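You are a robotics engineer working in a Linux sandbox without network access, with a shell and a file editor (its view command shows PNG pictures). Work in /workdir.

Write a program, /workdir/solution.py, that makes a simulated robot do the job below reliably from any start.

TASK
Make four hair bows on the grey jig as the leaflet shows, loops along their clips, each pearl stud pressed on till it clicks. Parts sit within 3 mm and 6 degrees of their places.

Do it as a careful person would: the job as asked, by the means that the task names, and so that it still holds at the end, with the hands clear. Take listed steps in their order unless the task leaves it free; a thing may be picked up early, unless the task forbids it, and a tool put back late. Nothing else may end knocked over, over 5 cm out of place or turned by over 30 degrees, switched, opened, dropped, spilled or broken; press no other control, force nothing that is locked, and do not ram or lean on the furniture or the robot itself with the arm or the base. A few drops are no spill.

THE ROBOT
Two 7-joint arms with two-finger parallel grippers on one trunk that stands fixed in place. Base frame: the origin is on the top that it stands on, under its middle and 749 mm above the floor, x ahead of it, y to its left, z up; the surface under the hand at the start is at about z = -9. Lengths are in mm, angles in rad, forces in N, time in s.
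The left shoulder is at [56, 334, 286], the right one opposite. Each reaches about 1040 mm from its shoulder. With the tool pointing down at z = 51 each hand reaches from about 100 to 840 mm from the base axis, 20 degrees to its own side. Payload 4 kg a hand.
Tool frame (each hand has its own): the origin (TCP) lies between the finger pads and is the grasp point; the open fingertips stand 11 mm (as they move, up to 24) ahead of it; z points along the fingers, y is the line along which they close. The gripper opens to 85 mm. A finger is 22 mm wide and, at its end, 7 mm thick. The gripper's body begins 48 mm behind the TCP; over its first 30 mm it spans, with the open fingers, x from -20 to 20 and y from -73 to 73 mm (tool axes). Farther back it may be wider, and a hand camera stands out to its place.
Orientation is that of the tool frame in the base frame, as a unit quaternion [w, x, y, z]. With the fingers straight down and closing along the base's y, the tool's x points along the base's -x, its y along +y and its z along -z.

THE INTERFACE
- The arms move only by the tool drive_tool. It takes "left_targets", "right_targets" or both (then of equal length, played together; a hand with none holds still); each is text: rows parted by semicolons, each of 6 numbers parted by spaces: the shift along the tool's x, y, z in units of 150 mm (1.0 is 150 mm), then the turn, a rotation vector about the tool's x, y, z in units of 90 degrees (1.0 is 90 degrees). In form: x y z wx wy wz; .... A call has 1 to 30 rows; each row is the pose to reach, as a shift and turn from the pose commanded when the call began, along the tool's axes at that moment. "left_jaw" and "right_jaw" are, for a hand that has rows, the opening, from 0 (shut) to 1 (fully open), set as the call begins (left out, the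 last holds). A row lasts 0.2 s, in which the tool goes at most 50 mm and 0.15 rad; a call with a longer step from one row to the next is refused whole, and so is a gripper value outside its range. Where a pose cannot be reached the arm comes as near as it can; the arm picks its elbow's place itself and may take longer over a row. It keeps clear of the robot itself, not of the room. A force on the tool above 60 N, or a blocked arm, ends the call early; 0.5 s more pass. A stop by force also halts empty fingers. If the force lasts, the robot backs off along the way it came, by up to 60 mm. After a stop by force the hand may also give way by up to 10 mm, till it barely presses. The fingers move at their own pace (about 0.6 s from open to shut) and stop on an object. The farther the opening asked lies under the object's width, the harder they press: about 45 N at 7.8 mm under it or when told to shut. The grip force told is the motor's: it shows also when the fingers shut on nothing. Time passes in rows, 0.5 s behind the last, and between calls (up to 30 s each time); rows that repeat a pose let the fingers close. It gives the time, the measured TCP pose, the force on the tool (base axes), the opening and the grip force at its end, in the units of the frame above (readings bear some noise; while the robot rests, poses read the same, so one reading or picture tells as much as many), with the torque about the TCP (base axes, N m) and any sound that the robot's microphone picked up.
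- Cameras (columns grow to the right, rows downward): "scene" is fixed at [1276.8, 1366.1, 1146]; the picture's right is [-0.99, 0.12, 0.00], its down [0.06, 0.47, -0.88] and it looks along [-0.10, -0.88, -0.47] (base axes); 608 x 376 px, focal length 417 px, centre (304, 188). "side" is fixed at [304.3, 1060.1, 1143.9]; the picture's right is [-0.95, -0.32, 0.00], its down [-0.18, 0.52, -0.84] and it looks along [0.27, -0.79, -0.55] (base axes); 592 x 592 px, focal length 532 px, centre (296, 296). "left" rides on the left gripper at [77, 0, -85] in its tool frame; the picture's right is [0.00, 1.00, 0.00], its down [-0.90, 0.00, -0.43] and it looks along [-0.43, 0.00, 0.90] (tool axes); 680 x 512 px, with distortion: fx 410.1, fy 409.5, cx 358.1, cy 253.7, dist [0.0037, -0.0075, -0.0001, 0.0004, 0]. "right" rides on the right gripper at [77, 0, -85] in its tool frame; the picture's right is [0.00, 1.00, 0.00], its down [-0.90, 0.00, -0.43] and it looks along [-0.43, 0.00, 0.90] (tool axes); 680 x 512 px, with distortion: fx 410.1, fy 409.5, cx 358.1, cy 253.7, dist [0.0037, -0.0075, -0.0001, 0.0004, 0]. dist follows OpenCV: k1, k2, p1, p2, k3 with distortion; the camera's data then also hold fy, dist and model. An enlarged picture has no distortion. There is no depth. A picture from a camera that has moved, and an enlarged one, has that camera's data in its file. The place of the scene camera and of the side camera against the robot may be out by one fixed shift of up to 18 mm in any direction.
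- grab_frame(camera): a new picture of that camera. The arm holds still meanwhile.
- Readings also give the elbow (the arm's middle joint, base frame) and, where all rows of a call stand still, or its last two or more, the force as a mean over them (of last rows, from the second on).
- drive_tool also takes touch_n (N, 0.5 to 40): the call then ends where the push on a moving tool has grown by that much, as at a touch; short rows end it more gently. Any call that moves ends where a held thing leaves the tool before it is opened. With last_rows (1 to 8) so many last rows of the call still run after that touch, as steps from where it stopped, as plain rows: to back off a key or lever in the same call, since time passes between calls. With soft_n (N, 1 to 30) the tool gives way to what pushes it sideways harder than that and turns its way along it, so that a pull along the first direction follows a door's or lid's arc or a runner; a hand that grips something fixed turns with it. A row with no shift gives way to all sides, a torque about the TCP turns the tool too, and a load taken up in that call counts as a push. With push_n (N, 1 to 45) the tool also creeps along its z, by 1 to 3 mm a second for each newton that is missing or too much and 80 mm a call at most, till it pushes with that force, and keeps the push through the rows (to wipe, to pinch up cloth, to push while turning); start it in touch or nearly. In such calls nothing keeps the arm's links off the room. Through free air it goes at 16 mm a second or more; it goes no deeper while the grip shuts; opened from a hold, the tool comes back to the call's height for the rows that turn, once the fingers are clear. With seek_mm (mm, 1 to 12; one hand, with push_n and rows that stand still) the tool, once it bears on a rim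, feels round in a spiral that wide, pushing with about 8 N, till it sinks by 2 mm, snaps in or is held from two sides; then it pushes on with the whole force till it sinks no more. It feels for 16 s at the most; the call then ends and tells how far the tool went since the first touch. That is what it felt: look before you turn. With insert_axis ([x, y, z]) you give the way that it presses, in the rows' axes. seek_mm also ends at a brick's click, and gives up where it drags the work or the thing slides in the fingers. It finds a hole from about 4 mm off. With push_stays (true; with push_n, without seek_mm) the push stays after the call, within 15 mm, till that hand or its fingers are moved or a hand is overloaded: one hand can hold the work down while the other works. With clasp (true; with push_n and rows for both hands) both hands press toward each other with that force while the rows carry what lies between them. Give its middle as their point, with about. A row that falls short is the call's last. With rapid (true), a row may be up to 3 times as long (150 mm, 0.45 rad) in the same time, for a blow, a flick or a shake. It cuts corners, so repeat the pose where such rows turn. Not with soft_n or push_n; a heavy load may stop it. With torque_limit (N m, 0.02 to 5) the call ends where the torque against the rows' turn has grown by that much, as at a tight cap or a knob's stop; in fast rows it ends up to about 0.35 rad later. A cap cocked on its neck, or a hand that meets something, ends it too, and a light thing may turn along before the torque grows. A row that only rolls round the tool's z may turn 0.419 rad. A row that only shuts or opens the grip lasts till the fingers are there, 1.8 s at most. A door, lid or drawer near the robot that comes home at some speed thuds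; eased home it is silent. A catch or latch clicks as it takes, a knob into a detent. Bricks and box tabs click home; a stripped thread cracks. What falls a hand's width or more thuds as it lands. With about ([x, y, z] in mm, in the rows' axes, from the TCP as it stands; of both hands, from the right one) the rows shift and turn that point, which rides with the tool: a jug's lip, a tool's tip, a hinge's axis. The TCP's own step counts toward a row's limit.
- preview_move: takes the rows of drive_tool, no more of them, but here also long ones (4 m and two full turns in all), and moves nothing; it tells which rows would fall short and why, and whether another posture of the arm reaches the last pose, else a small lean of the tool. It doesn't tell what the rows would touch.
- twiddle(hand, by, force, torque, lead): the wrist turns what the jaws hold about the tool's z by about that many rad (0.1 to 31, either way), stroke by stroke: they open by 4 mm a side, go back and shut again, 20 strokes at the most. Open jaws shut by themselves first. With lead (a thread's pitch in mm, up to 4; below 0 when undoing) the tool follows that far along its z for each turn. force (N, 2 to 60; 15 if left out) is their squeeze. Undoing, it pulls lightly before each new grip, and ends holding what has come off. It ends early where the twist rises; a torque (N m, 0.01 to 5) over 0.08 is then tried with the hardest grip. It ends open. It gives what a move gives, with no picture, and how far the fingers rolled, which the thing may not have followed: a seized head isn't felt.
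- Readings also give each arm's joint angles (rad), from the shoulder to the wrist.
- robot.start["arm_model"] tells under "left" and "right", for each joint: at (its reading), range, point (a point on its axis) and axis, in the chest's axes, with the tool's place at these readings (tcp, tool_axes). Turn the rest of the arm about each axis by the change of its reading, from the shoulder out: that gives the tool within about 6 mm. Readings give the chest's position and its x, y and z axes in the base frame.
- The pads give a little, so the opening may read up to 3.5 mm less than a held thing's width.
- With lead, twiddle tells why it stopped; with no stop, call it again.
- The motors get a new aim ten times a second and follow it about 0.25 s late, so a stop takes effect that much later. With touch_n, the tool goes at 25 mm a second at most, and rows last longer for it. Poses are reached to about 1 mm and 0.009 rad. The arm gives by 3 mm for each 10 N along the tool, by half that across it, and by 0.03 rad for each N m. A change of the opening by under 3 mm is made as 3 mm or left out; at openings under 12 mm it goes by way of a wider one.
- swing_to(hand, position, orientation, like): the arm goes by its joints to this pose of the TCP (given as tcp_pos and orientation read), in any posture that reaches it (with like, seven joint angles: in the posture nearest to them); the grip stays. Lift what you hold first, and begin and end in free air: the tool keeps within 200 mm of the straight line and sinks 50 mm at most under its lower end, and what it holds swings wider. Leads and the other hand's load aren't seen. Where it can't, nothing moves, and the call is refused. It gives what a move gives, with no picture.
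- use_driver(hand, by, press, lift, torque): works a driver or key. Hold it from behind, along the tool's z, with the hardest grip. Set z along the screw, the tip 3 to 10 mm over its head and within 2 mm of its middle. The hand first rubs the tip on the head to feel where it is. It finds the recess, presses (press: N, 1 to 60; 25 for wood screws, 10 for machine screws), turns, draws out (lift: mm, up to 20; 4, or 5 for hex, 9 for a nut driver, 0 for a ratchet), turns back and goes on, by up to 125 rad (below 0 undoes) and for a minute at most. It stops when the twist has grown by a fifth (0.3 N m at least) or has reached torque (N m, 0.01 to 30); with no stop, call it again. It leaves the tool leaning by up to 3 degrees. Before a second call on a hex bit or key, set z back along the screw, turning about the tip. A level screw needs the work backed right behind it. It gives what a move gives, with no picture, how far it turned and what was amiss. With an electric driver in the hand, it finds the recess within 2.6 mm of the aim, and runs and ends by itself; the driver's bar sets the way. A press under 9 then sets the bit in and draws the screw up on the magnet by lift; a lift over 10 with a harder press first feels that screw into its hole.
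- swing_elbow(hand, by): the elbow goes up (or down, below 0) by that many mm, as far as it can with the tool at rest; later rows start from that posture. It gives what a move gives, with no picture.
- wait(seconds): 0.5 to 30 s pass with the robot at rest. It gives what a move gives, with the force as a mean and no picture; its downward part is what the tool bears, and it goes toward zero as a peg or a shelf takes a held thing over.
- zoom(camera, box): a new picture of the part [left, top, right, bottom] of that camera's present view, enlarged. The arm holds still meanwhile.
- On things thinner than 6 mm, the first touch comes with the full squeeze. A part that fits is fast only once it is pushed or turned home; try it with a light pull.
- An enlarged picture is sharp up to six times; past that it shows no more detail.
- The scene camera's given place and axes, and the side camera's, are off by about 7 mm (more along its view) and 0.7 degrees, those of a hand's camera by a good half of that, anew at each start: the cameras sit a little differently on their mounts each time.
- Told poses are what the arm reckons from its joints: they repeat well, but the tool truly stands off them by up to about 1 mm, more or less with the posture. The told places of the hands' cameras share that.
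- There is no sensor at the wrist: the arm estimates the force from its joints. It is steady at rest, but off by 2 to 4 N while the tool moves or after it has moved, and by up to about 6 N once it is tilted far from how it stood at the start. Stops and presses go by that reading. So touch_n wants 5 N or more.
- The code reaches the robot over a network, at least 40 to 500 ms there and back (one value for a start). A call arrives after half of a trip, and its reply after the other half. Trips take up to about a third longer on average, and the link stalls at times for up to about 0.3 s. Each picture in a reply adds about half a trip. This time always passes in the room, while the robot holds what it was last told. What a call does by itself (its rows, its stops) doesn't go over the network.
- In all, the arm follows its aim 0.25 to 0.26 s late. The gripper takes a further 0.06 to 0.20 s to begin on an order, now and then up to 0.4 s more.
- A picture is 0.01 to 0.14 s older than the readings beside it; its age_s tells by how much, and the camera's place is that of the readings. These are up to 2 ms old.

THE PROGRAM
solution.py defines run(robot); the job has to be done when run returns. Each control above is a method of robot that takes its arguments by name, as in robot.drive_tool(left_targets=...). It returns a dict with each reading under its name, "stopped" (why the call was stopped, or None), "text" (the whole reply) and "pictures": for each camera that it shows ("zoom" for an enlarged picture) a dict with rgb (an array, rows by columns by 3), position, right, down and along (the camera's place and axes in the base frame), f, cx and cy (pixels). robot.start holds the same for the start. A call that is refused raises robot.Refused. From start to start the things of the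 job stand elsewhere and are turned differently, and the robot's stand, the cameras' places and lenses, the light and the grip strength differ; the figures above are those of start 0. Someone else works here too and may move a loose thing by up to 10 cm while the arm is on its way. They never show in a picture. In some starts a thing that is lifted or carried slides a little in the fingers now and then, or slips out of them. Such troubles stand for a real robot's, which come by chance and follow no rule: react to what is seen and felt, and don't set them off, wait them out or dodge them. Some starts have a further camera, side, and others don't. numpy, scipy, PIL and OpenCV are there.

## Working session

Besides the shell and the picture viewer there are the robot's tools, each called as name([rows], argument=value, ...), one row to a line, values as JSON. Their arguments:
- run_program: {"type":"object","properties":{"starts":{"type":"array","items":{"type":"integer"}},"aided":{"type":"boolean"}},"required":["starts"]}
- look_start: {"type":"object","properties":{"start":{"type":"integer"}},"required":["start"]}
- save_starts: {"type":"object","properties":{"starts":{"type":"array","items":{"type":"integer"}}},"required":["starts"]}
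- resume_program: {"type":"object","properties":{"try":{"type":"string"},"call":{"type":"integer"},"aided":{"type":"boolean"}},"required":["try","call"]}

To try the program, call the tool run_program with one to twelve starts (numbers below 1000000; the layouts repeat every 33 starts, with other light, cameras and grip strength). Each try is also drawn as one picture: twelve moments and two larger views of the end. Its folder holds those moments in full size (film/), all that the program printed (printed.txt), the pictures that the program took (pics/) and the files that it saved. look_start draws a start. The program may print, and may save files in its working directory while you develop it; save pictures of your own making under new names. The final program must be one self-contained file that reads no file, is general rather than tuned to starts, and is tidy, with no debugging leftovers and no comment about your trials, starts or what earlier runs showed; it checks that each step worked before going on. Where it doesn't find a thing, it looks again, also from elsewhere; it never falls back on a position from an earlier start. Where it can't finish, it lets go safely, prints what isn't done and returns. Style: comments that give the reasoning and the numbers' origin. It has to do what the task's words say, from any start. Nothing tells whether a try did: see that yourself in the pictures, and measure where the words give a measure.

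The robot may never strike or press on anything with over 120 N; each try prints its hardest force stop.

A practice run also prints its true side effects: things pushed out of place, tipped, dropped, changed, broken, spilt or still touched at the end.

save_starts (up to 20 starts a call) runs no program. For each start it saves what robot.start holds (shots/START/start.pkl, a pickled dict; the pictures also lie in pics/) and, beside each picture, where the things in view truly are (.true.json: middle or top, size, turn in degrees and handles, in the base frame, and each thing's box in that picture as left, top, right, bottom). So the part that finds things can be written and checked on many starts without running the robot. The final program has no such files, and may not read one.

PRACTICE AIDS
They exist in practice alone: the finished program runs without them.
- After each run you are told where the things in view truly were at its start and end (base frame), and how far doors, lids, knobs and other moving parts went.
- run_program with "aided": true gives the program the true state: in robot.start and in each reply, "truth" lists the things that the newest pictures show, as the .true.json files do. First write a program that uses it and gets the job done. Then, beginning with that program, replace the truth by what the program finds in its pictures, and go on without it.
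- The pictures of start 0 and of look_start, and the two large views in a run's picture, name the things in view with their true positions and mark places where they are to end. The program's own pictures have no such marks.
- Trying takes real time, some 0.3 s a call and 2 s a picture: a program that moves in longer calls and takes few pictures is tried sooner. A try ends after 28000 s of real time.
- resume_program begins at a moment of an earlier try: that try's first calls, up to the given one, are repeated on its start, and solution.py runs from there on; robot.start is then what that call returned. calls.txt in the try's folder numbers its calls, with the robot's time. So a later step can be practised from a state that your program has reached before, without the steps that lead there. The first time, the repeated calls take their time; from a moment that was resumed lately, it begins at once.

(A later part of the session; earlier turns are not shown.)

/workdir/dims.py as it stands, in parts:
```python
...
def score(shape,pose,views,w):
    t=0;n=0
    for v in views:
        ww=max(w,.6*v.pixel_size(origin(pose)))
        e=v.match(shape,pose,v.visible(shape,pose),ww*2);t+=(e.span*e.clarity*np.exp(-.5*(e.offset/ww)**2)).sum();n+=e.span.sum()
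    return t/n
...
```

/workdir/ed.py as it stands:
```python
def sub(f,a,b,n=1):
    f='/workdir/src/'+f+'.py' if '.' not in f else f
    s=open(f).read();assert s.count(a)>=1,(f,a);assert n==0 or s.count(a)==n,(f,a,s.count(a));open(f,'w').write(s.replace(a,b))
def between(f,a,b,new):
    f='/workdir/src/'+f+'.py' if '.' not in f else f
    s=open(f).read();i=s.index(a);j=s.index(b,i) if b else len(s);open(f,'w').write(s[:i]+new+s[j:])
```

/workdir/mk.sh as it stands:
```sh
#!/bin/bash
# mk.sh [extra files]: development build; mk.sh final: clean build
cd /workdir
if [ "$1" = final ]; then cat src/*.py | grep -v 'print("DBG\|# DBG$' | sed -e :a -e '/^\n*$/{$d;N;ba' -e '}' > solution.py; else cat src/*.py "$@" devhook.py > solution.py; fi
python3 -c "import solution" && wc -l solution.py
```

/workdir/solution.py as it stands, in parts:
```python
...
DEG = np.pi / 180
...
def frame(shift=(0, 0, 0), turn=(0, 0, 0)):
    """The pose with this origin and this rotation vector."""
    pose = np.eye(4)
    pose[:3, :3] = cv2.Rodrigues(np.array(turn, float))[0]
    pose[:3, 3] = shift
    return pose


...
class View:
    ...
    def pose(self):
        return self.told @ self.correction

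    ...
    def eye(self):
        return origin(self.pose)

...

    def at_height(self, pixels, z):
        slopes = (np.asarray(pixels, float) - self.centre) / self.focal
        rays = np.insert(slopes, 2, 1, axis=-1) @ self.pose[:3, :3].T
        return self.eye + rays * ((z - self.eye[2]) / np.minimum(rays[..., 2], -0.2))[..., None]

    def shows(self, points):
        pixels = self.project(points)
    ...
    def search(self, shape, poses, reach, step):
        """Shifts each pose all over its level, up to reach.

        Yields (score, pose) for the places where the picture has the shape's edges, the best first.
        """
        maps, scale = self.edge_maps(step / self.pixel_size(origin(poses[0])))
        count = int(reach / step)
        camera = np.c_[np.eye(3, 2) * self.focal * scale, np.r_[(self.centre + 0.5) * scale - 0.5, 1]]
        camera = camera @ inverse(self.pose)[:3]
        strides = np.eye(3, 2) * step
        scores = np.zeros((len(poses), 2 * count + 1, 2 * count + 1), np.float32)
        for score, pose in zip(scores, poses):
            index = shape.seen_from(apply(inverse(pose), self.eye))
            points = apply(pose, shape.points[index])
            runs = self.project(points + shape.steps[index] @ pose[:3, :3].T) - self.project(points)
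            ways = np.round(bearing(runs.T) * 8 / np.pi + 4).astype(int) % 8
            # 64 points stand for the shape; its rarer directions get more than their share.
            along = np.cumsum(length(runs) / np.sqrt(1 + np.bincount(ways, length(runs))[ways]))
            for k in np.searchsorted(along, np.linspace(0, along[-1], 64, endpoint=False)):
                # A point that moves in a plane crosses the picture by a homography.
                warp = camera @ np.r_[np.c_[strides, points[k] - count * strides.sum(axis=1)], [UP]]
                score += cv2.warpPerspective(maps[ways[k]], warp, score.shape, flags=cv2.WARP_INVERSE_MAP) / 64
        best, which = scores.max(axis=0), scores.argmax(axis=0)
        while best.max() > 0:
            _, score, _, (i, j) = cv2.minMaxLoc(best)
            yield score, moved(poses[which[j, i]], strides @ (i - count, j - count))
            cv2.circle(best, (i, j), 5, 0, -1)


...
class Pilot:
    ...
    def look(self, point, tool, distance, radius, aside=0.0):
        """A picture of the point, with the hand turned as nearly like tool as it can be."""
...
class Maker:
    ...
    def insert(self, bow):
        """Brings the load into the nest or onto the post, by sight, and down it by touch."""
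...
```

```bash
cd /workdir && sed -n 1000,1450p solution.py
```

```text
        self.pilot, self.arm = pilot, pilot.arm
        self.jig = self.leaflet = None
        self.surveyed = False
        self.doubts = []   # places where a part seemed to be, and wasn't at a closer look

    def known(self, kind):
        return [thing for thing in self.pilot.things if thing.kind is kind]

    def tops(self):
        return [self.jig, *self.known(BOARD)]

    def lacks(self, kind):
        return len(self.known(kind)) < len(NESTS)

    def forget(self, thing):
        if thing in self.pilot.things:
            self.pilot.things.remove(thing)

    def doubt(self, part):
        """A rim or a nest can look like a part. To be found there again, it has to show more clearly."""
        if not part.mounted:
            self.forget(part)
            self.doubts.append(part.middle)

    def renew(self, old, new):
        self.forget(old)
        self.pilot.things.append(new)
        return new

    def cover(self, point, but=None):
        """The solids of the parts near a point."""
        return [solid for thing in self.pilot.things for solid in thing.solids
                if thing.kind in STEPS and thing is not but and length(thing.middle - point) < 130]

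    def spot_large(self, kind, view, point, reach, least, height_spread=0.1):
        """The jig, the leaflet or a board within reach of the point, if the view shows one."""
        step = 5
        found = view.search(kind.shape, turns_of(kind, frame(point), 1.3 * step), reach, step)
        guesses = [guess for score, guess in itertools.islice(found, 5) if score > 0.45]
        spread = (20, 20, height_spread, 0.001, 0.001, 0.1)
        score, pose = best_fit(kind.shape, guesses, [view], spread, step)
        if score > 0.25:   # it may have caught on the wrong side of a rim, 5 mm wide
            guesses = [pose] + [pose @ frame(shift) for shift in ring(5, 0, 8)]
            score, pose = best_fit(kind.shape, guesses, [view], spread, 2)
        return Thing(kind, pose) if score > least else None

    def find_jig(self, turn):
        """Looks down in front of the robot, from higher than the leaflet stands."""
        for x, y in ((450, -30), (450, -230), (400, 170), (620, -100), (280, -30)):
            point = np.array([x, y, self.pilot.table + JIG_HEIGHT])
            view = self.pilot.look(point, self.pilot.gazing(point, -UP, turn * DEG), 490, WHOLE)
            if jig := self.spot_large(JIG, view, point, 250, 0.5, height_spread=12):
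                self.jig = self.renew(self.jig, jig)
                return
        raise Trouble("the jig is nowhere in sight")

    def find_leaflet(self, first_turn):
        """Looks round from above the jig, first towards the shoulder."""
        middle = origin(self.jig.pose) - JIG_HEIGHT * UP
        for turn in first_turn + np.array([0, 30, -30, 70, -70, 120, -120, 180]):
            point = middle + 200 * towards(bearing(self.arm.shoulder - middle) + turn * DEG)
            tool = self.pilot.gazing(point, point - middle - 430 * UP, np.clip(turn, -120, 120) * DEG)
            view = self.pilot.look(point + 100 * UP, tool, 520, WHOLE)
            if found := self.spot_large(PRINT, view, point, 220, 0.5, height_spread=12):
                self.leaflet = self.renew(self.leaflet, Thing(LEAFLET, found.pose))
                return view
        raise Trouble("the leaflet is nowhere in sight")

    def calibrate(self, first_turn):
        """Views of the jig from three sides, at several slants and offsets, fix the camera's errors."""
        middle = origin(self.jig.pose)
        views = []
        for turn, slant, distance, aside in ((80, 15, 320, 40), (80, -12, 270, -40), (0, -18, 270, 0),
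                                             (0, 10, 290, -90), (0, 10, 290, 90), (0, 28, 270, 0),
                                             (-80, -12, 270, 40), (-80, 15, 320, -40)):
            tool = tool_pose(middle, bearing(self.arm.shoulder - middle) + (first_turn + turn) * DEG)
            views.append(self.pilot.look(middle, tool @ frame(turn=(0, slant * DEG, 0)), distance, 125, aside))
        calibrate(self.jig, views, self.arm.correction)
        scores = [agreement(JIG.shape, self.jig.pose, [view]) for view in views]
        if np.median(scores) < 0.45:
            self.arm.correction = np.eye(4)
            raise Trouble("the pictures of the jig don't agree with each other")
        self.pilot.table = origin(self.jig.pose)[2] - JIG_HEIGHT
        return views

    def read_leaflet(self, first_view, jig_views):
        """The colours that the leaflet shows for each nest of the jig, by the kind of loop."""
        leaflet = self.leaflet
        point = np.r_[origin(leaflet.pose)[:2], self.pilot.table]
        leaflet.pose = (self.spot_large(PRINT, first_view, point, 40, 0.5, height_spread=3) or leaflet).pose
        middle, normal = origin(leaflet.pose @ DRAWING), (leaflet.pose @ SHEET)[:3, 2]
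        for turn in (0, 40, -40):
            view = self.pilot.look(middle, self.pilot.gazing(middle, -normal - UP, turn * DEG), 320, 85)
            guesses = [moved(leaflet.pose, shift) for shift in np.r_[[(0, 0, 0)], ring(8, 0, 6)]]
            _, pose = best_fit(PRINT.shape, guesses, [view], (5, 5, 5, 0.005, 0.005, 0.02), 5, piece=0)
            if agreement(PRINT.shape, pose, [view], piece=0) > 0.6:
                break
        else:
            raise Trouble("the leaflet's view from above can't be made out")

        def drawn(places):
            return view.colour(apply(pose @ DRAWING, np.concatenate([ring(2, 0, 8) + p for p in places])))

        dots = [np.median([seen.colour(apply(self.jig.pose, ring(3, 0, 8) + dot)) for seen in jig_views
                           if seen.shows(apply(self.jig.pose, ring(6, 0, 8) + dot)).all()], axis=0)
                for dot in DOTS]
        # The jig lies as it is drawn, or turned by half a turn, which swaps opposite nests.
        unlike = colour_distances(dots, [drawn([dot]) for dot in DOTS])
        nests = np.roll(NESTS, min((0, 2), key=lambda k: np.trace(np.roll(unlike, k, axis=1))), axis=0)
        # A small loop's wings end 28 mm from the post, and a large one's show beyond them.
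        return {kind: [drawn([nest + (out, 0, 0), nest - (out, 0, 0)]) for nest in nests]
                for kind, out in ((LARGE, 34), (SMALL, 19))}

    def stations(self):
        """Spots 200 mm apart, all over the bench beside and in front of the leaflet."""
        middle = origin(self.jig.pose) - BOARD_FLOOR * UP
        spots = []
        for i, j in itertools.product(range(-4, 5), repeat=2):
            spot = middle + self.leaflet.pose[:3, :3] @ (200 * i + 100 * j, 173 * j, 0)
            along, behind, _ = apply(inverse(self.leaflet.pose), spot)
            if (length(spot - middle) < 650 and length((spot - self.arm.shoulder)[:2]) < 900
                    and spot[0] > 50 and behind < (120 if abs(along) > 180 else 0)):
                spots.append(spot)
        return spots

    def overlook(self, spot, radius):
        """Walls may stand near the bench's ends, so the hand keeps towards the jig."""
        slant = 0.45 * (spot - origin(self.jig.pose)) - 440 * UP
        view = self.pilot.look(spot, self.pilot.gazing(spot, slant), 440, radius)
        view.cover += self.leaflet.solids
        return view

    def survey(self, kinds, near):
        """Looks the bench over, beginning near a point, till four parts of each kind are known."""
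        spots = self.stations()
        while spots and any(map(self.lacks, kinds)):
            centres = np.array([thing.middle for thing in self.tops()])
            costs = [length(spot - near) + 3 * length(centres - spot).min() for spot in spots]
            near = spots.pop(np.argmin(costs))
            self.scan(near)
        self.surveyed = True

    def scan(self, spot):
        """Brings the list up to date with what lies round a spot."""
        try:
            if len(self.known(BOARD)) < 2:
                self.spot_board(spot)
            view = self.overlook(spot, 165)
        except Trouble as trouble:
            print("Skipping a look:", trouble)
            return
        for thing in list(self.pilot.things):
            if thing.kind in STEPS and not thing.mounted and self.is_gone(thing, view):
                self.forget(thing)
            else:
                view.explain(thing)
        finds = [find for kind in (LARGE, SMALL, STUD, CLIP) for find in self.spot_parts(kind, view, spot)]
        if finds:
            self.confirm(finds)

    def spot_board(self, spot):
        """A board that shows in a wide view round the spot is then measured from over its own middle."""
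        point = np.r_[spot[:2], self.pilot.table]
        for radius, reach, least in ((WHOLE, 300, 0.3), (190, 30, 0.45)):
            view = self.overlook(point, radius)
            for thing in self.pilot.things:
                view.explain(thing)
            board = self.spot_large(BOARD, view, point, reach, least)
            if not board or any(length(board.middle - top.middle) < 195 for top in self.tops()):
                return
            point = origin(board.pose)
        self.pilot.things.append(board)

    def is_gone(self, part, view):
        shape = part.kind.shape
        if not view.shows(part.corners).all():
            return False
        pose = fit(shape, part.pose, [view], (2, 2, 1, 0.01, 0.01, 0.02), 1.5)
        return agreement(shape, pose, [view]) < 0.25

    def spot_parts(self, kind, view, spot):
        """The new parts that the view seems to show. For one that has gone missing, it looks harder."""
        faces = [turns_of(kind, rest, 2.5) for rest in rests_of(kind, spot - 3 * UP)]
        usual = sum(faces[:1 if kind in LOOPS else 2], [])
        if not (self.surveyed and self.lacks(kind)):
            return list(self.candidates(kind, view, usual, 220, 0.02))
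        # It may have fallen onto the jig or a bow, and stand on edge or lean there.
        rises = (0, 14, 30, 45) if length(spot - self.jig.middle) < 200 else (0,)
        level = [moved(pose, rise * UP) for pose in sum(faces, []) for rise in rises]
        finds = list(self.candidates(kind, view, level, 220, 0.02))
        if all(score < 0.7 for score, _, _ in finds):
            if kind in LOOPS:   # its edges may lie over those of the bow beneath
                view = self.arm.picture(spot, 165)
                for thing in self.pilot.things:
                    if thing.kind is kind or not thing.mounted:
                        view.explain(thing)
            tips = np.r_[ring(20 * DEG, 0, 6), ring(40 * DEG, 0, 8)]
            tipped = [moved(pose, (rise + 5) * UP, tip) for pose in usual for rise in rises for tip in tips]
            finds += self.candidates(kind, view, tipped, 130, 0.1)
        return finds

    def candidates(self, kind, view, poses, reach, tilt):
        """Yields (agreement, part, enlarged picture) for parts that lie about like one of the poses."""
        shape, spread = kind.shape, (5, 5, 6, tilt, tilt, 0.1)
        for score, guess in itertools.islice(view.search(shape, poses, reach, 2), 8):
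            if score < 0.42:
                break
            part = Thing(kind, fit(shape, guess, [view], spread, 2))
            if agreement(shape, part.pose, [view]) < 0.33:
                continue
            close = self.arm.picture(part.middle, shape.radius + 8)
            part.pose = fit(shape, part.pose, [close], spread, 1.5)
            score = agreement(shape, part.pose, [close])
            if score > 0.4:
                yield score, part, close
            if score > 0.7:
                view.explain(part)

    def confirm(self, finds):
        """A second view tells true parts, and their heights, from marks on the floor or a wall."""
        if not any(self.pilot.fly(self.arm.aim @ frame((0, aside, 0))) for aside in (70, -70)):
            return
        rated = []
        for _, part, first in finds:
            shape = part.kind.shape
            views = [first, self.arm.picture(part.middle, shape.radius + 12)]
            _, part.pose = locate(part, views, np.arange(0, 60, 6) - self.height_of(part))
            if part.kind in LOOPS:
                # The wings are open at their edges, so of a loop on edge only the hub tells.
                places = oblong(0.6 * shape.radius, 4, 10) if tilt_of(part.pose) < 1 else ring(2, 5, 4)
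                patches = np.concatenate([places + shift for shift in ring(2, 0, 8)])
                part.colour = first.colour(apply(part.pose, patches))
            slack = (1, 1, 1, 0.002, 0.002, 0.002)   # from so far, the two views may differ by a millimetre
            scores = [best_fit(shape, [part.pose], [view], slack, 1.5, piece=0)[0] for view in views]
            rated.append((min(scores), part))
        for score, part in sorted(rated, key=lambda entry: -entry[0]):
            doubts = sum(length(place - part.middle) < 20 for place in self.doubts)
            if score > min(0.48 + 0.07 * doubts, 0.68) and self.can_be_there(part):
                self.pilot.things.append(part)

    def height_of(self, part):
        return part.foot[2] - self.pilot.table

    def can_be_there(self, part):
        """A part lies clear of the robot's trunk, on something, and not within another part."""
        on_jig = length(part.middle - self.jig.middle) < 170
        highest = JIG_HEIGHT + POST_HEIGHT if on_jig else BOARD_FLOOR + 12
        others = [thing for thing in self.pilot.things   # on a post, unlike parts come nearer
                  if thing.kind is part.kind or (thing.kind in STEPS and not thing.mounted)]
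        return (length(part.middle[:2]) > 100 and -5 < self.height_of(part) < highest
                and all(length(part.middle - other.middle) > 13 for other in others))

    def measure(self, part, tool):
        """Fits the part to two close views, taken with the hand turned like tool.

        Unless they plainly show it upright, two more are taken across the first ones.
        """
        shape, views = part.kind.shape, []
        twist = self.pilot.twist(tool)
        across = self.pilot.gazing(part.middle, -UP, twist - np.copysign(90 * DEG, twist))
        for stance, margin in ((tool, 12), (across, 24)):
            for aside in (35, -35):
                views.insert(0, self.pilot.look(part.middle, stance, 190, shape.radius + margin, aside))
                views[0].cover += self.cover(part.middle, but=part)
            score, pose = locate(part, views, range(-12, 13, 3))
            if score > 0.65 and tilt_of(pose) < 0.1:
                break
        # The views tell its height to a millimetre or so. What it lies flat on tells it better.
        level = (2, 2, 0.01, 1e-4, 1e-4, 0.05)
        flat = best_fit(shape, self.rests_near(part.kind, pose), views, level, 1, piece=0)
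        if flat[0] > max(score - 0.15, 0.45):
            score, pose = flat
        if score > 0.45:
            part.pose = pose
        return score > 0.45

    def rests_near(self, kind, pose):
        """Yields the pose laid flat on the bench, a board or the jig, if it is nearly so."""
        for level in (0, BOARD_FLOOR, JIG_HEIGHT):
            for rest in rests_of(kind, (self.pilot.table + level) * UP):
                axis = 0 if tilt_of(rest) < 0.5 else 2
                rest = moved(rest, turn=UP * (bearing(pose[:, axis]) - bearing(rest[:, axis])))
                shift = apply(pose, kind.shape.middle) - apply(rest, kind.shape.middle)
                if abs(shift[2]) < 3 and np.allclose(abs(pose[2, :3]), abs(rest[2, :3]), atol=0.1):
                    yield moved(rest, shift * (1, 1, 0))


# ----------------------------------------------------------------------------
# Planning grips
# ----------------------------------------------------------------------------

def grips_of(part, drop):
    """Yields (tool, width, hold) that pinch the part's round middle; hold is small near the pads' edges.

    The hand may lean about the line along which it closes, which does not disturb the part.
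    That gives it reach, and lets it stand up a part that lies on its side. With drop, the
    fingertips may reach that much farther down the part, which then can't be set right down.
    """
    kind, up = part.kind, part.pose[2, :3]
    floor, pinch = kind.grip
    ground = (kind.shape.corners @ up).min() + 1.8
    if kind in LOOPS:   # the pads only just fit into the waist between the wings
        headings, pitches, offsets = np.radians([0, 180]), range(-12, 13, 6), (0,)
    else:
        headings = np.radians(range(0, 360, 15)) + (bearing(up) if up[2] < 0.98 else 0)
        pitches, offsets = range(-132, 133, 6), (0, 3.5, -3.5, 7, -7)
    depths = np.arange(15, 1.9, -0.25)   # of the fingertips beyond the pinch
    for heading, pitch in itertools.product(headings, pitches):
        tool = tool_pose(pinch * UP, heading) @ frame(turn=(0, pitch * DEG, 0))
        # The tips have to clear what the part lies on now, and what it will sit on.
        x, y, z = (np.array([UP, up]) @ tool[:3, :3]).T
        room = (pinch - floor + drop, pinch * up[2] - ground) - PAD * abs(x) - 18 * abs(y)
        for offset in offsets if z[1] < -0.45 else ():
            # The deepest grip is the best, but beside a rim or a nest's wall the tips must stay higher.
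            for depth in depths[(room + offset * x + depths[:, None] * z >= 0).all(axis=1)][:19:9]:
                grip = tool @ frame((offset, 0, depth - fingertip(kind.width)))
                yield part.pose @ grip, kind.width, depth * (PAD - abs(offset))


def rough_grips_of(part, shoulder):
    """Yields grips that take the part anywhere and any way round, the hand leaning for reach or room.

    The part shifts as the pads close on it, so they only serve to bring it to a better spot.
    """
    shape, outward = part.kind.shape, towards(bearing(part.middle - shoulder) - 90 * DEG)
    places = (0, 0.7, -0.7, 0.95, -0.95)   # along the part, as shares of its radius
    for along, heading, lean in itertools.product(places, range(0, 360, 30), range(-18, 28, 3)):
        tool = tool_pose(part.middle + along * shape.radius * part.pose[:3, 0],
                         bearing(part.pose[:, 0]) + heading * DEG, lean * DEG * outward)
        points = apply(inverse(tool) @ part.pose, shape.surface)
        _, y, z = points[abs(points[:, 0]) < PAD].T
        width, tool = np.ptp(y), tool @ frame((0, (y.min() + y.max()) / 2, 0))
        pinch = max(z[y < y.min() + 3].min(), z[y > y.max() - 3].min())
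        room = tool[2, 3] - part.foot[2] - 1.5 - abs(tool[2, :2]) @ (PAD, width / 2 + 10.5)
        for tips in np.arange(room / -tool[2, 2], pinch + 2, -2.25)[:3]:
            hold = (tips - pinch) * PAD * (1 - abs(along)) * (0.03 if heading % 90 else 1)
            yield tool @ frame((0, 0, tips - fingertip(width - 3))), width, hold


@dataclass
class Goal:
    """Where a part is to go: any of the poses, on top of the parts below."""
    poses: list
    below: list = ()
    drop: float = 0.0     # how far the poses are above where it will come to rest
    rough: bool = False   # whether it only has to get about there


class Planner:
    """Chooses how a part is gripped, so that the arm can both take it and put it down."""

    def __init__(self, pilot):
        self.pilot, self.arm = pilot, pilot.arm
        self.used = []   # (tool, opening) of grips so far: if a part still lies there, its grip failed

    def strain(self, tool):
        """Small for an upright hand with its last joint mid range."""
        return 1 + tool[2, 2] + 0.003 * self.pilot.twist(tool) ** 2

    def is_open_to(self, tool, boxes, obstacles, ease):
        """Whether the hand can come straight down to the pose from flying height."""
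        rise = origin(self.pilot.lifted(tool, FLYING_HEIGHT + 18)) - origin(tool)
        way = (moved(tool, share * rise) for share in (0, 1, 0.3))
        return (self.pilot.lowest(tool) > self.pilot.table - 3
                and all(self.pilot.allows(pose, boxes, obstacles, ease) for pose in way))

    def obstacles_round(self, part, but):
        """Leaves out what the part lies on, which its grips reckon with."""
        obstacles = self.pilot.obstacles(but)
        return obstacles[obstacles[:, 2] > part.foot[2] + 2.5] + UP

    def setting(self, part, held, width, goal):
        """The best pose of the tool that brings the part, so held, to the goal; or None."""
        boxes = hand_boxes(max(width, part.kind.width) + 9, 2)
        obstacles = self.obstacles_round(Thing(part.kind, goal.poses[0]), [part, *goal.below])
        tools = sorted((pose @ inverse(held) for pose in goal.poses), key=self.strain)
        return next((tool for tool in tools if self.is_open_to(tool, boxes, obstacles, 0.3)), None)

    def grasps(self, part, goal):
        """Yields (tool, width, opening) that suit both the part and the goal."""
        for tool, width, opening in itertools.islice(self.takes(part, goal), 600):
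            if self.setting(part, inverse(tool) @ part.pose, width, goal) is not None:
                yield tool, width, opening

    def takes(self, part, goal):
        """Yields the grips for which there is room where the part lies; roomy, upright, firm ones first."""
        # Only a part that is threaded on a post may be gripped round it.
        round_it = [other for other in self.pilot.things
                    if other.mounted and length((other.middle - part.middle)[:2]) < 3]
        obstacles = self.obstacles_round(part, [part, *round_it])
        carry, options = goal.poses[0] @ inverse(part.pose), []
        grips = rough_grips_of(part, self.arm.shoulder) if goal.rough else grips_of(part, goal.drop)
        for tool, width, hold in grips:
            upright = -(carry @ tool)[2, 2]
            cost = self.strain(tool) + 1 - upright + 1 / hold
            # To less than 12 mm the fingers would go by way of a wider opening.
            for extra, gap, margin in ((0, 4.5, 3), (0.1, 3, 1), (0.5, 1.5, 0)) if upright > 0.45 else ():
                opening = max(width + 2 * gap, 12.5)
                failures = sum(length(difference(tool, other) * (1, 1, 1, 30, 30, 30)) < 12
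                               for other, wide in self.used if wide == opening)
                options.append((cost + extra + 0.3 * failures, tool, width, opening, margin))
        for _, tool, width, opening, margin in sorted(options, key=lambda option: option[0]):
            if opening <= OPEN and self.is_open_to(tool, hand_boxes(opening, margin), obstacles, 0.22):
                yield tool, width, opening

    def free_spots(self, part):
        """Six roomy spots nearby and in easy reach: on the jig, the boards or the bench between."""
        tops = [thing for thing in self.pilot.things if thing.kind in (JIG, BOARD)]
        grid = 30.0 * np.array(list(itertools.product(range(-16, 17), range(-16, 17), [0])))
        outline = faces_of(np.concatenate([top.corners[:, :2] for top in tops]))
        spots = []
        for top in tops:
            if top.kind is JIG:
                bench = origin(top.pose) - JIG_HEIGHT * UP + grid
                inside = (bench[:, :2] @ outline.T[:2] + outline.T[2] < -10).all(axis=1)
                spots += [origin(top.pose), *bench[inside]]
            else:
                spots += [*apply(top.pose, grid[abs(grid).max(axis=1) <= 90] + BOARD_FLOOR * UP)]
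        obstacles, reach = self.pilot.obstacles([part]), 0.93 * self.arm.links[:2].sum()
        spots = [spot for spot in spots if length((spot - self.arm.shoulder)[:2]) < reach]
        room = [length((obstacles[obstacles[:, 2] > spot[2] + 2] - spot)[:, :2]).min() for spot in spots]
        room = np.minimum(np.array(room) - part.kind.shape.radius, 20)
        return [spots[k] for k in np.argsort(length(spots - part.middle) / 50 - room)[:6] if room[k] > 4]

    def stopover(self, part, goal):
        """Where to set down a part that can't be taken to the goal as it lies.

        It is stood up on a free spot, or else laid there so turned that it can be stood up next.
        If it is hemmed in or too far out for that, a rough grip brings it there.
        """
        kind = part.kind
        spots = [spot for spot in self.free_spots(part) if any(self.grasps(Thing(kind, frame(spot)), goal))]

        def stands(spot):
            # The pads are longer than a stud: stood up from its side, it is let go a little early.
            return [Goal(likes_of(kind, frame(spot + drop * UP)), drop=drop)
                    for drop in ((0, 5, 9) if kind is STUD else (0,))]

        anywhere = Goal([frame()], drop=9 if kind is STUD else 0)
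        for spot in spots if any(self.takes(part, anywhere)) else ():
            for stop in stands(spot):
                if any(self.grasps(part, stop)):
                    return stop
        # A loop on edge or a stud on its pearl is let go aslant, a finger's thickness high, to topple back.
        topples = tilt_of(part.pose) > (60 if kind in LOOPS else 105) * DEG
        tipped = moved(part.pose, turn=35 * DEG * unit(turn_between(part.pose[:3, 2], UP)))
        ways = [rough for rough in (False, True) if any(self.takes(part, Goal([part.pose], rough=rough)))]
        for rough, spot, turn in itertools.product(ways, spots, (0, 45, -45, 90, -90, 135, -135, 180)):
            laid = Thing(kind, moved(tipped if rough and topples else part.pose, turn=turn * DEG * UP))
            laid.pose = moved(laid.pose, spot - laid.foot + (7 * UP if rough and topples else 0))
            stop = Goal([laid.pose], rough=rough)
```

```bash
cd /workdir && sed -n 1450,1919p solution.py
```

```text
            stop = Goal([laid.pose], rough=rough)
            if any(self.grasps(part, stop)) and (rough or any(self.grasps(laid, stands(spot)[-1]))):
                return stop
        raise Trouble("the fingers can't get at it")


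# ----------------------------------------------------------------------------
# Taking parts and setting them down
# ----------------------------------------------------------------------------

class Hand:
    """Takes one part at a time, and knows how it sits in the fingers."""

    def __init__(self, scout, planner):
        self.scout, self.planner = scout, planner
        self.pilot, self.arm = scout.pilot, scout.arm
        self.source = None   # the tool's pose where it took its load

    def reach_for(self, part, goal):
        """Brings the open fingers down round the part, after a last look at it. Gives its width there."""
        arm, pilot, shape = self.arm, self.pilot, part.kind.shape
        for tool, width, opening in itertools.islice(self.planner.grasps(part, goal), 40):
            if pilot.hover(tool) and arm.can_follow([tool]):
                break
        else:
            raise Trouble("the arm can't get at it")
        self.planner.used.append((tool, opening))
        arm.set_jaw(opening)
        self.descend(pilot.lifted(tool, part.corners[:, 2].max() + 6 - pilot.table))
        view = arm.picture(part.middle, shape.radius + 8)
        view.cover += self.scout.cover(part.middle, but=part)
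        score, pose = best_fit(shape, [part.pose], [view], (2, 2, 0.1, 0.002, 0.002, 0.02), 1.5)
        if score < 0.35 or length(origin(pose) - origin(part.pose)) > 2.5:
            self.scout.doubt(part)
            raise Trouble("it isn't under the fingers")
        self.descend(tool)
        return width

    def descend(self, tool):
        if self.arm.feel(tool) > 2.5:
            raise Trouble("the hand touched something on its way down")

    def pick(self, part, goal):
        arm, width = self.arm, self.reach_for(part, goal)
        held = inverse(arm.pose) @ part.pose
        arm.set_jaw(width - part.kind.squeeze)
        if not arm.holds_something() or arm.opening > width + 3:
            arm.set_jaw(max(arm.opening, width) + 9)
            self.scout.doubt(part)
            raise Trouble("the fingers didn't close on its middle")
        if not goal.rough:   # the pads have centred the part and laid its axis flat against them
            held = moved(held, turn=turn_between(held[:3, 2], unit(held[:3, 2] * (1, 0, 1))))
            held[1, 3] = 0
        self.scout.forget(part)
        self.pilot.load, self.source = replace(part, pose=held), arm.aim

    def check_load(self):
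        """Measures how the part sits in the fingers now, as it may have slid down."""
        arm, load = self.arm, self.pilot.load
        if not arm.holds_something():
            raise Trouble("it has slipped out of the fingers")
        shape = load.kind.shape
        if load.kind in LOOPS:   # they are soft
            shape = shape.narrowed(min(1, arm.opening / load.kind.width))
        view = arm.picture(apply(arm.pose, load.middle), shape.radius + 12)
        guess, axes = arm.pose @ load.pose, tool_pose(UP, bearing(arm.pose[:, 1]) - 90 * DEG)[:3, :3]
        guesses = [moved(guess, -slide * UP) for slide in (0, -2, 2, 4, 7)]
        spread = (0.1, 0.3, 2, 0.002, 0.005, 0.05)
        score, pose = best_fit(shape, guesses, [view], spread, 1.5, axes)
        if score < 0.35:
            raise Trouble("it doesn't sit in the fingers as it should")
        # Its size in the picture tells where it is along the line of sight about as well as the grip did.
        guesses = [moved(pose, far * unit(origin(pose) - view.eye)) for far in (0, -2, 2, -4, 4)]
        _, seen = best_fit(shape, guesses, [view], (1, *spread[1:]), 1.5, axes)
        pose = moved(pose, (origin(seen) - origin(pose)) / 2)
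        load.pose = inverse(arm.pose) @ pose

    def setting(self, goal):
        """The tool's pose that would set the load at the goal."""
        tool = self.planner.setting(self.pilot.load, self.pilot.load.pose, self.arm.opening, goal)
        if tool is None:
            raise Trouble("there is no room for the hand at its place")
        return tool

    def line_up(self, goal, tool):
        """Hovers over the goal and corrects the tool's pose for how the load sits now."""
        if not self.pilot.hover(tool):
            raise Trouble("the arm can't bring it to its place")
        if not goal.rough:
            self.check_load()
        tools = [pose @ inverse(self.pilot.load.pose) for pose in goal.poses]
        return min(tools, key=lambda other: length(difference(other, tool)[3:]))

    def set_down(self, goal):
        self.arm.feel(moved(self.line_up(goal, self.setting(goal)), -UP))
        self.release()

    def align(self, parts, turns):
        """Turns a bow's loops, by the turns that they lack, with the fingers in both their waists.

        One turned alone would drag the other along. The hand only moves with its fingers
        loose, so that it can't wrench the clip out of the nest.
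        """
        arm, pilot, large = self.arm, self.pilot, parts[1]
        half = wrap(turns[-1] - turns[0], np.pi) / 2
        midway = moved(large.pose, turn=-half * UP)
        points = np.concatenate([apply(inverse(midway) @ loop.pose, loop.kind.shape.surface)
                                 for loop in parts[1:3]])
        wide = min(np.ptp(points[abs(points[:, 0]) < PAD + 2, 1]) + 7, OPEN)
        grip = tool_pose((LARGE.grip[0] + fingertip(wide)) * UP, 0)
        tool = self.planner.setting(large, inverse(grip), wide - 9, Goal(likes_of(LARGE, midway), parts))
        if tool is None or not pilot.hover(tool):
            raise Trouble("the hand can't come over the loops")
        arm.set_jaw(wide)
        self.descend(tool)
        loose = np.arange(LARGE.width + 6, wide - 3, 8)[::-1]
        straight = moved(tool, turn=wrap(turns[0] + half, np.pi) * UP)
        try:
            for pose, opening in [(tool, opening) for opening in loose] + [(straight, LARGE.width - 2)]:
                # The fingertips advance as they close, so the hand rises by as much.
                pose = moved(pose, UP * (fingertip(opening) - fingertip(wide)))
                arm.nudge(line_to(pose, arm.aim, 3))
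                arm.set_jaw(opening)
        finally:
            arm.set_jaw(max(arm.opening, LARGE.width) + 9)
        pilot.rise()

    def put_back(self):
        """Lowers the load where it came from, till it touches, and lets go."""
        if not self.pilot.hover(self.source):
            self.source = moved(self.arm.aim, UP * (self.pilot.table - self.pilot.lowest(self.arm.aim)))
        self.arm.feel(moved(self.source, -UP))
        self.release()

    def release(self):
        """Opens the fingers and lifts them clear. Gives the part, where it should now be."""
        arm, load = self.arm, self.pilot.load
        part = replace(load, pose=arm.pose @ load.pose)
        arm.set_jaw(max(arm.opening, load.kind.width) + 9)
        self.pilot.load = None
        self.pilot.things.append(part)
        self.pilot.rise()
        return part


# ----------------------------------------------------------------------------
# Making the bows
# ----------------------------------------------------------------------------

SETBACKS = 14   # after so many with one part, its bow is given up
ROUNDS = 110    # sixteen parts, four presses and four checks take 24 if all goes well


@dataclass(eq=False)
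class Bow:
    number: int
    site: np.ndarray   # the middle of its nest's floor; later the point there under the post's tip
    parts: list
    setbacks: int = 0
    clicked: bool = False
    checked: bool = False   # whether it was seen whole and straight after the last touch

    @property
    def step(self):
        """The number of the part that is next; a stud counts as on only once it has clicked."""
        return min(len(self.parts), len(STEPS) - (not self.clicked))

    @property
    def task(self):
        what = STEPS[self.step].name if self.step < len(STEPS) else "last check"
        return f"{what} for bow {self.number + 1}"

    def goal_for(self, kind):
        return Goal(likes_of(kind, self.site @ frame(kind.seat * UP)), list(self.parts))

    def misfit(self, part):
        """The shift and turn that would take the part to its place."""
        return min((difference(pose, part.pose) for pose in self.goal_for(part.kind).poses),
                   key=lambda way: length(way[3:]))

    def bears(self, part):
        """Whether the part is in its place. Till it is pressed, a stud wobbles 2 mm higher."""
        off, slack = self.misfit(part), 1.6 if part.kind is STUD and not self.clicked else 1
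        return length(off[:2]) < 2.5 and abs(off[2]) < 3 * slack and length(off[3:5]) < 6 * DEG * slack


class Maker:
    """Takes the parts to the jig one by one, and sees to it that each sits right."""

    def __init__(self, arm):
        self.arm, self.pilot = arm, Pilot(arm)
        self.scout, self.planner = Scout(self.pilot), Planner(self.pilot)
        self.hand = Hand(self.scout, self.planner)
        self.bows = []
        self.colours = {}

    def prepare(self, turn):
        """Finds the jig, the leaflet and the parts. Another turn (in degrees) gives other views."""
        scout = self.scout
        with self.noting("Raising the arm"):
            self.pilot.take_off()
        scout.find_jig(turn)
        self.colours = scout.read_leaflet(scout.find_leaflet(turn), scout.calibrate(turn))
        level = frame(origin(scout.jig.pose), bearing(scout.jig.pose[:, 0]) * UP)
        self.bows = [Bow(number, level @ frame(nest), []) for number, nest in enumerate(NESTS)]
        scout.survey(STEPS, scout.jig.middle)

    def choose(self, kind, bow):
        """The nearest loose part that may go on the bow: any clip or stud, but the loop of its colour."""
        self.scout.survey([kind], origin(self.arm.pose))
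        parts = self.scout.known(kind)
        if parts and kind in LOOPS:
            # Print and ribbon differ in hue, so the best whole pairing counts.
            # With a loop missing, it is trusted only where it is also about the nearest.
            unlike = colour_distances([part.colour for part in parts], self.colours[kind])
            parts = [parts[k] for k, number in zip(*linear_sum_assignment(unlike)) if number == bow.number
                     and (not self.scout.lacks(kind) or unlike[k, number] < unlike[k].min() + 0.03)]
        parts = [part for part in parts if not part.mounted]
        if not parts:
            bow.setbacks += SETBACKS // 4   # the whole bench has been searched
            self.scout.doubts.clear()
            raise Trouble("no such part is in sight")
        return min(parts, key=lambda part: length(part.middle - origin(bow.site)) + 150 * part.tries)

    def locate_site(self, bow, tool):
        """Measures the nest or the post afresh, past the fingers and their load on either side."""
        arm, load, views = self.arm, self.pilot.load, []
        for aside in (36, -36):
            if self.pilot.fly(tool @ frame((0, aside, 0))):
                views.append(arm.picture(origin(bow.site) + UP * (25 if bow.parts else 0), 42))
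                views[-1].cover += load.kind.shape.solids_at(arm.pose @ load.pose)
        level = (3, 3, 0.01, 1e-4, 1e-4, 1e-4)   # its height is known better than these views tell it
        shifts = np.r_[[(0, 0, 0)], ring(2, 0, 6)]
        if bow.parts:
            top = bow.parts[-1]
            guesses = [moved(top.pose, shift) for shift in shifts]
            score, pose = best_fit(top.kind.shape, guesses, views, (*level[:5], 0.1), 1.5, piece=0)
            site = moved(bow.site, (origin(pose) - origin(bow.site)) * (1, 1, 0))
            for view in views:
                view.cover += self.scout.cover(origin(site), but=bow.parts[0])
            clear, post = best_fit(POST, [site], views, level, 1)
            site = post if clear > 0.4 else site
        else:
            for view in views:
                view.cover += self.scout.cover(origin(bow.site))
            nest = frame(NESTS[bow.number])
            guesses = [moved(bow.site @ inverse(nest), shift) for shift in shifts]
            score, pose = best_fit(JIG.shape, guesses, views, level, 1.5)
            site = pose @ nest
        if score < 0.35:
            raise Trouble("its place on the jig doesn't look as it should")
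        bow.site = moved(bow.site, origin(site) - origin(bow.site))

    def insert(self, bow):
        """Brings the load into the nest or onto the post, by sight, and down it by touch."""
        kind = self.pilot.load.kind
        travel = (POST_HEIGHT if bow.parts else NEST_HEIGHT) - kind.seat
        # The play is 0.5 mm a side, and the nest's chamfer or the post's tip adds 1 mm.
        # If the part lands on a rim, it is lifted and tried about that far to each side.
        nudges = ring(1.5, 0, 6)
        for some in (nudges[:0], nudges[::3], nudges[[1, 4, 2, 5]]):
            tool = self.hand.setting(bow.goal_for(kind))
            self.locate_site(bow, tool)
            tool = self.hand.line_up(bow.goal_for(kind), tool)
            for nudge in np.r_[[(0, 0, 0)], some]:
                aim = moved(tool, apply(frame(turn=UP * (bearing(tool[:, 1]) + 90 * DEG)), nudge))
                self.pilot.glide(moved(aim, UP * (travel + 4)))
                self.arm.feel(moved(aim, -1.5 * UP))
                if self.arm.pose[2, 3] - aim[2, 3] < 0.55 * travel:
                    return
                self.pilot.glide(moved(aim, UP * (travel + 4)))
        raise Trouble("it doesn't go down in its place")

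    def inspect(self, part, bow):
        """Looks whether the part is down in its place, and once more from the side if it seems not."""
        for turn in (0, 70):
            seen = self.scout.measure(part, self.pilot.gazing(part.middle, -UP, turn * DEG))
            if seen and bow.bears(part):
                off = bow.misfit(part)   # what it rests on tells its height and tilt better
                part.pose = moved(part.pose, off[2] * UP, off[3:] * (1, 1, 0))
                return True
        return False

    def mount(self, kind, bow):
        """Fetches the part, sets it in its place and checks it there."""
        part, goal = self.choose(kind, bow), bow.goal_for(kind)
        part.tries += 1
        # It is measured with the hand turned as for the grip, so that the arm's errors cancel.
        from_above = self.pilot.gazing(part.middle, -UP), 0, 25
        tool, _, opening = next(self.planner.grasps(part, goal), from_above)
        self.arm.set_jaw(opening)
        if not self.scout.measure(part, tool):
            self.scout.doubt(part)
            raise Trouble("it isn't where it was seen")
        if not bow.bears(part):
            if not any(self.planner.grasps(part, goal)):
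                stop = self.planner.stopover(part, goal)
                self.hand.pick(part, stop)
                self.hand.set_down(stop)
                return
            self.hand.pick(part, goal)
            self.arm.clicks = 0
            self.insert(bow)
            part = self.hand.release()
            bow.clicked = kind is STUD and self.arm.clicks > 0
        if not self.inspect(part, bow):
            raise Trouble("it doesn't sit in its place")
        part.mounted, bow.setbacks = True, 0
        bow.parts.append(part)
        if kind is not CLIP:
            self.straighten(bow)

    def measure_turns(self, bow):
        """Looks straight down on the bow. Gives the turn that each of its loops lacks."""
        middle, loops = bow.parts[1].middle, bow.parts[1:3]
        view = self.pilot.look(middle, self.pilot.gazing(middle, -UP), 190, LARGE.shape.radius + 8)
        fingers = view.cover
        for loop in loops[::-1]:
            view.cover = fingers + self.scout.cover(middle, but=loop)
            guesses = [moved(loop.pose, turn=turn * DEG * UP) for turn in (-3, 3, *range(0, 180, 6))]
            score, loop.pose = best_fit(loop.kind.shape, guesses, [view], (1, 1, 0.01, 1e-4, 1e-4, 0.1), 2)
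            if score < 0.35:
                raise Trouble(f"the {loop.kind.name} can't be made out on the post")
        return [bow.misfit(loop)[5] for loop in loops]

    def straighten(self, bow):
        """Loops turn freely on the post. The task allows 6 degrees; they are brought well within that."""
        for limit in (2.5, 2.5, 3.5, 4.5):
            turns = self.measure_turns(bow)
            if np.abs(turns).max() < limit * DEG:
                return
            for other in self.bows:   # the fingers come near them, so they are looked at again
                other.checked = False
            self.hand.align(bow.parts, turns)
        raise Trouble("the loops don't stay along the clip")

    def press(self, bow):
        """Presses on the pearl with the shut fingertips, ever harder, till the click is heard."""
        arm, stud = self.arm, bow.parts[-1]
        on_top = tool_pose((STUD.shape.corners[:, 2].max() + fingertip(0)) * UP, 0)
        tool = self.planner.setting(stud, inverse(on_top), 0, bow.goal_for(STUD))
        arm.set_jaw(0)
        if tool is None or not self.pilot.hover(tool):
            raise Trouble("the hand can't come over it")
        arm.clicks, shift = 0, np.zeros(3)
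        if arm.feel(moved(tool, -UP)) > 7:
            raise Trouble("it stands too high to be on the post")
        for _ in range(24):
            # Push fits take up to about 42 N, the reading may be 4 N out, and the arm stops at 60.
            if arm.clicks or length(arm.force) > 53 or arm.pose[2, 3] < tool[2, 3] - 5:
                break
            # The arm gives by 1.5 mm for 3 to 5 N. It gives sideways too, which would tip the clip.
            step = (origin(tool) - origin(arm.pose)) * (1, 1, 0) - 1.5 * UP
            shift += step
            if arm.follow([moved(arm.aim, step)] * 2):
                break
        arm.follow(line_to(moved(arm.aim, -shift), arm.aim, 3))
        bow.clicked = arm.clicks > 0
        self.pilot.rise()
        if not bow.clicked:
            raise Trouble("it doesn't click")

    def check(self, bow):
        """A finished bow has its stud right down, at its place, and its loops along the clip."""
        if not self.inspect(bow.parts[-1], bow):
            raise Trouble("the stud has clicked, but the bow doesn't sit right")
        self.straighten(bow)
        bow.checked, bow.setbacks = True, 0

    def free_hand(self):
        """Puts back what the hand still holds, lifts it clear and opens it."""
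        if self.pilot.load and self.arm.holds_something():
            self.hand.put_back()
        self.pilot.load = None
        self.pilot.rise()
        self.arm.set_jaw(OPEN)

    def recover(self, bow):
        """Frees the hand, and looks at how things lie wherever something went wrong."""
        spots = []
        for _ in range(3):
            spots.append(np.r_[origin(self.arm.pose)[:2], self.pilot.table + BOARD_FLOOR])
            with self.noting("Freeing the hand"):
                self.free_hand()
                break
        for spot in spots:
            self.scout.scan(spot)
        if bow.setbacks > 1:
            self.follow_jig()
            if bow.parts and not bow.clicked and not self.is_covered(bow):
                if not self.inspect(bow.parts[-1], bow):
                    bow.parts.pop().mounted = False

    def is_covered(self, bow):
        """Whether a part that is still to go on may be lying on the bow and hiding it."""
        kind = STEPS[bow.step]
        near = [part for part in self.scout.known(kind) if length((part.middle - origin(bow.site))[:2]) < 50]
        return kind is not bow.parts[-1].kind and (self.scout.lacks(kind) or bool(near))

    def follow_jig(self):
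        """The jig is loose. If it has been moved, all that is on it has gone along."""
        jig = self.scout.jig
        view = self.pilot.look(jig.middle, self.pilot.gazing(jig.middle, -UP), 400, WHOLE)
        view.cover += self.scout.cover(jig.middle)
        found = self.scout.spot_large(JIG, view, origin(jig.pose), 130, 0.35)
        if not found:
            raise Trouble("the jig can't be made out")
        jig.pose = max(likes_of(JIG, found.pose), key=lambda pose: pose[:, 0] @ jig.pose[:, 0])
        for bow in self.bows:
            nest = jig.pose @ frame(NESTS[bow.number])
            if length(origin(nest) - origin(bow.site)) > 2:   # more than the clip's play
                for part in bow.parts:
                    part.pose = nest @ inverse(bow.site) @ part.pose
                bow.site = nest

    @contextlib.contextmanager
    def noting(self, what):
        """Tells of a step that fails, and goes on. A fit that is left without data fails its step too."""
        try:
            yield
        except (Trouble, self.arm.robot.Refused, ValueError, IndexError) as trouble:
            print(f"{what}: {trouble}")

    def work(self):
        """Does each step of the leaflet on all four bows before the next."""
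        for _ in range(ROUNDS):
            bows = [bow for bow in self.bows if not bow.checked and bow.setbacks < SETBACKS]
            if not bows:
                return
            # A bow that keeps failing waits for the others, which may clear the way for it.
            bow = min(bows, key=lambda bow: (bow.step, bow.setbacks // 4, -len(bow.parts), -bow.setbacks))
            bow.setbacks += 1
            with self.noting(f"The {bow.task}"):
                if len(bow.parts) < len(STEPS):
                    self.mount(STEPS[bow.step], bow)
                elif not bow.clicked:
                    self.press(bow)
                else:
                    self.check(bow)
                continue
            with self.noting("Looking things over"):
                self.recover(bow)

    def finish(self):
        """Takes the hand well clear, looks at all the bows from there, and tells what isn't done."""
        undone = [f"all from the {bow.task} on" for bow in self.bows if not bow.checked]
        with self.noting("Taking the hand away"):
            self.free_hand()
            if self.bows:
                middle = self.scout.jig.middle
                view = self.pilot.look(middle, self.pilot.gazing(middle, -UP), 360, 135)
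                undone += [f"bow {bow.number + 1}, which has left its place" for bow in self.bows
                           if bow.checked and self.scout.is_gone(bow.parts[-1], view)]
        if undone or not self.bows:
            print(f"Not done: {'; '.join(undone) or 'all four bows'}.")
        else:
            print("All four bows are made.")


def run(robot):
    maker, idle = Maker(Arm(robot, "right")), Arm(robot, "left")
    maker.pilot.things.append(Thing(COLUMN, frame(idle.shoulder * (1, 1, 0))))
    with maker.noting("Parking the left arm"):   # the right one reaches all things, and needs the room
        idle.swing(tool_pose(idle.shoulder + 400 * towards(60 * DEG) + 80 * UP, -120 * DEG))
    for turn in (0, 20, -20):
        with maker.noting("Looking round"):
            maker.prepare(turn)
            break
    maker.work()
    maker.finish()
```

```bash
cd /workdir && cp -r src old/src_027 && cat > e14.py <<'EOF'
from ed import *
sub('d_view', '''    def at_height(self, pixels, z):
        slopes = (np.asarray(pixels, float) - self.centre) / self.focal
        rays = np.insert(slopes, 2, 1, axis=-1) @ self.pose[:3, :3].T
        return self.eye + rays * ((z - self.eye[2]) / np.minimum(rays[..., 2], -0.2))[..., None]

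''', '')
sub('d_view', '''                score += cv2.warpPerspective(maps[ways[k]], warp, score.shape, flags=cv2.WARP_INVERSE_MAP) / 64
        best, which = scores.max(axis=0), scores.argmax(axis=0)''',
'''                score += cv2.warpPerspective(maps[ways[k]], warp, score.shape, flags=cv2.WARP_INVERSE_MAP)
        best, which = scores.max(axis=0) / 64, scores.argmax(axis=0)''')
sub('g_scout', '''            views.append(self.pilot.look(middle, tool @ frame(turn=(0, slant * DEG, 0)), distance, 125, aside))
''', '''            slanted = tool @ frame(turn=(0, slant * DEG, 0))
            views.append(self.pilot.look(middle, slanted, distance, 125, aside))
''')
EOF
python3 e14.py && ./mk.sh final && awk 'length>110' solution.py; grep -n "DBG\|truth\|open(\|pickle\|imwrite" solution.py; python3 -m pyflakes solution.py 2>/dev/null; md5sum solution.py; cp solution.py old/final_a.py
```

```text
1915 solution.py
dc94b9be347f05ccb7b76aa127412392  solution.py
```

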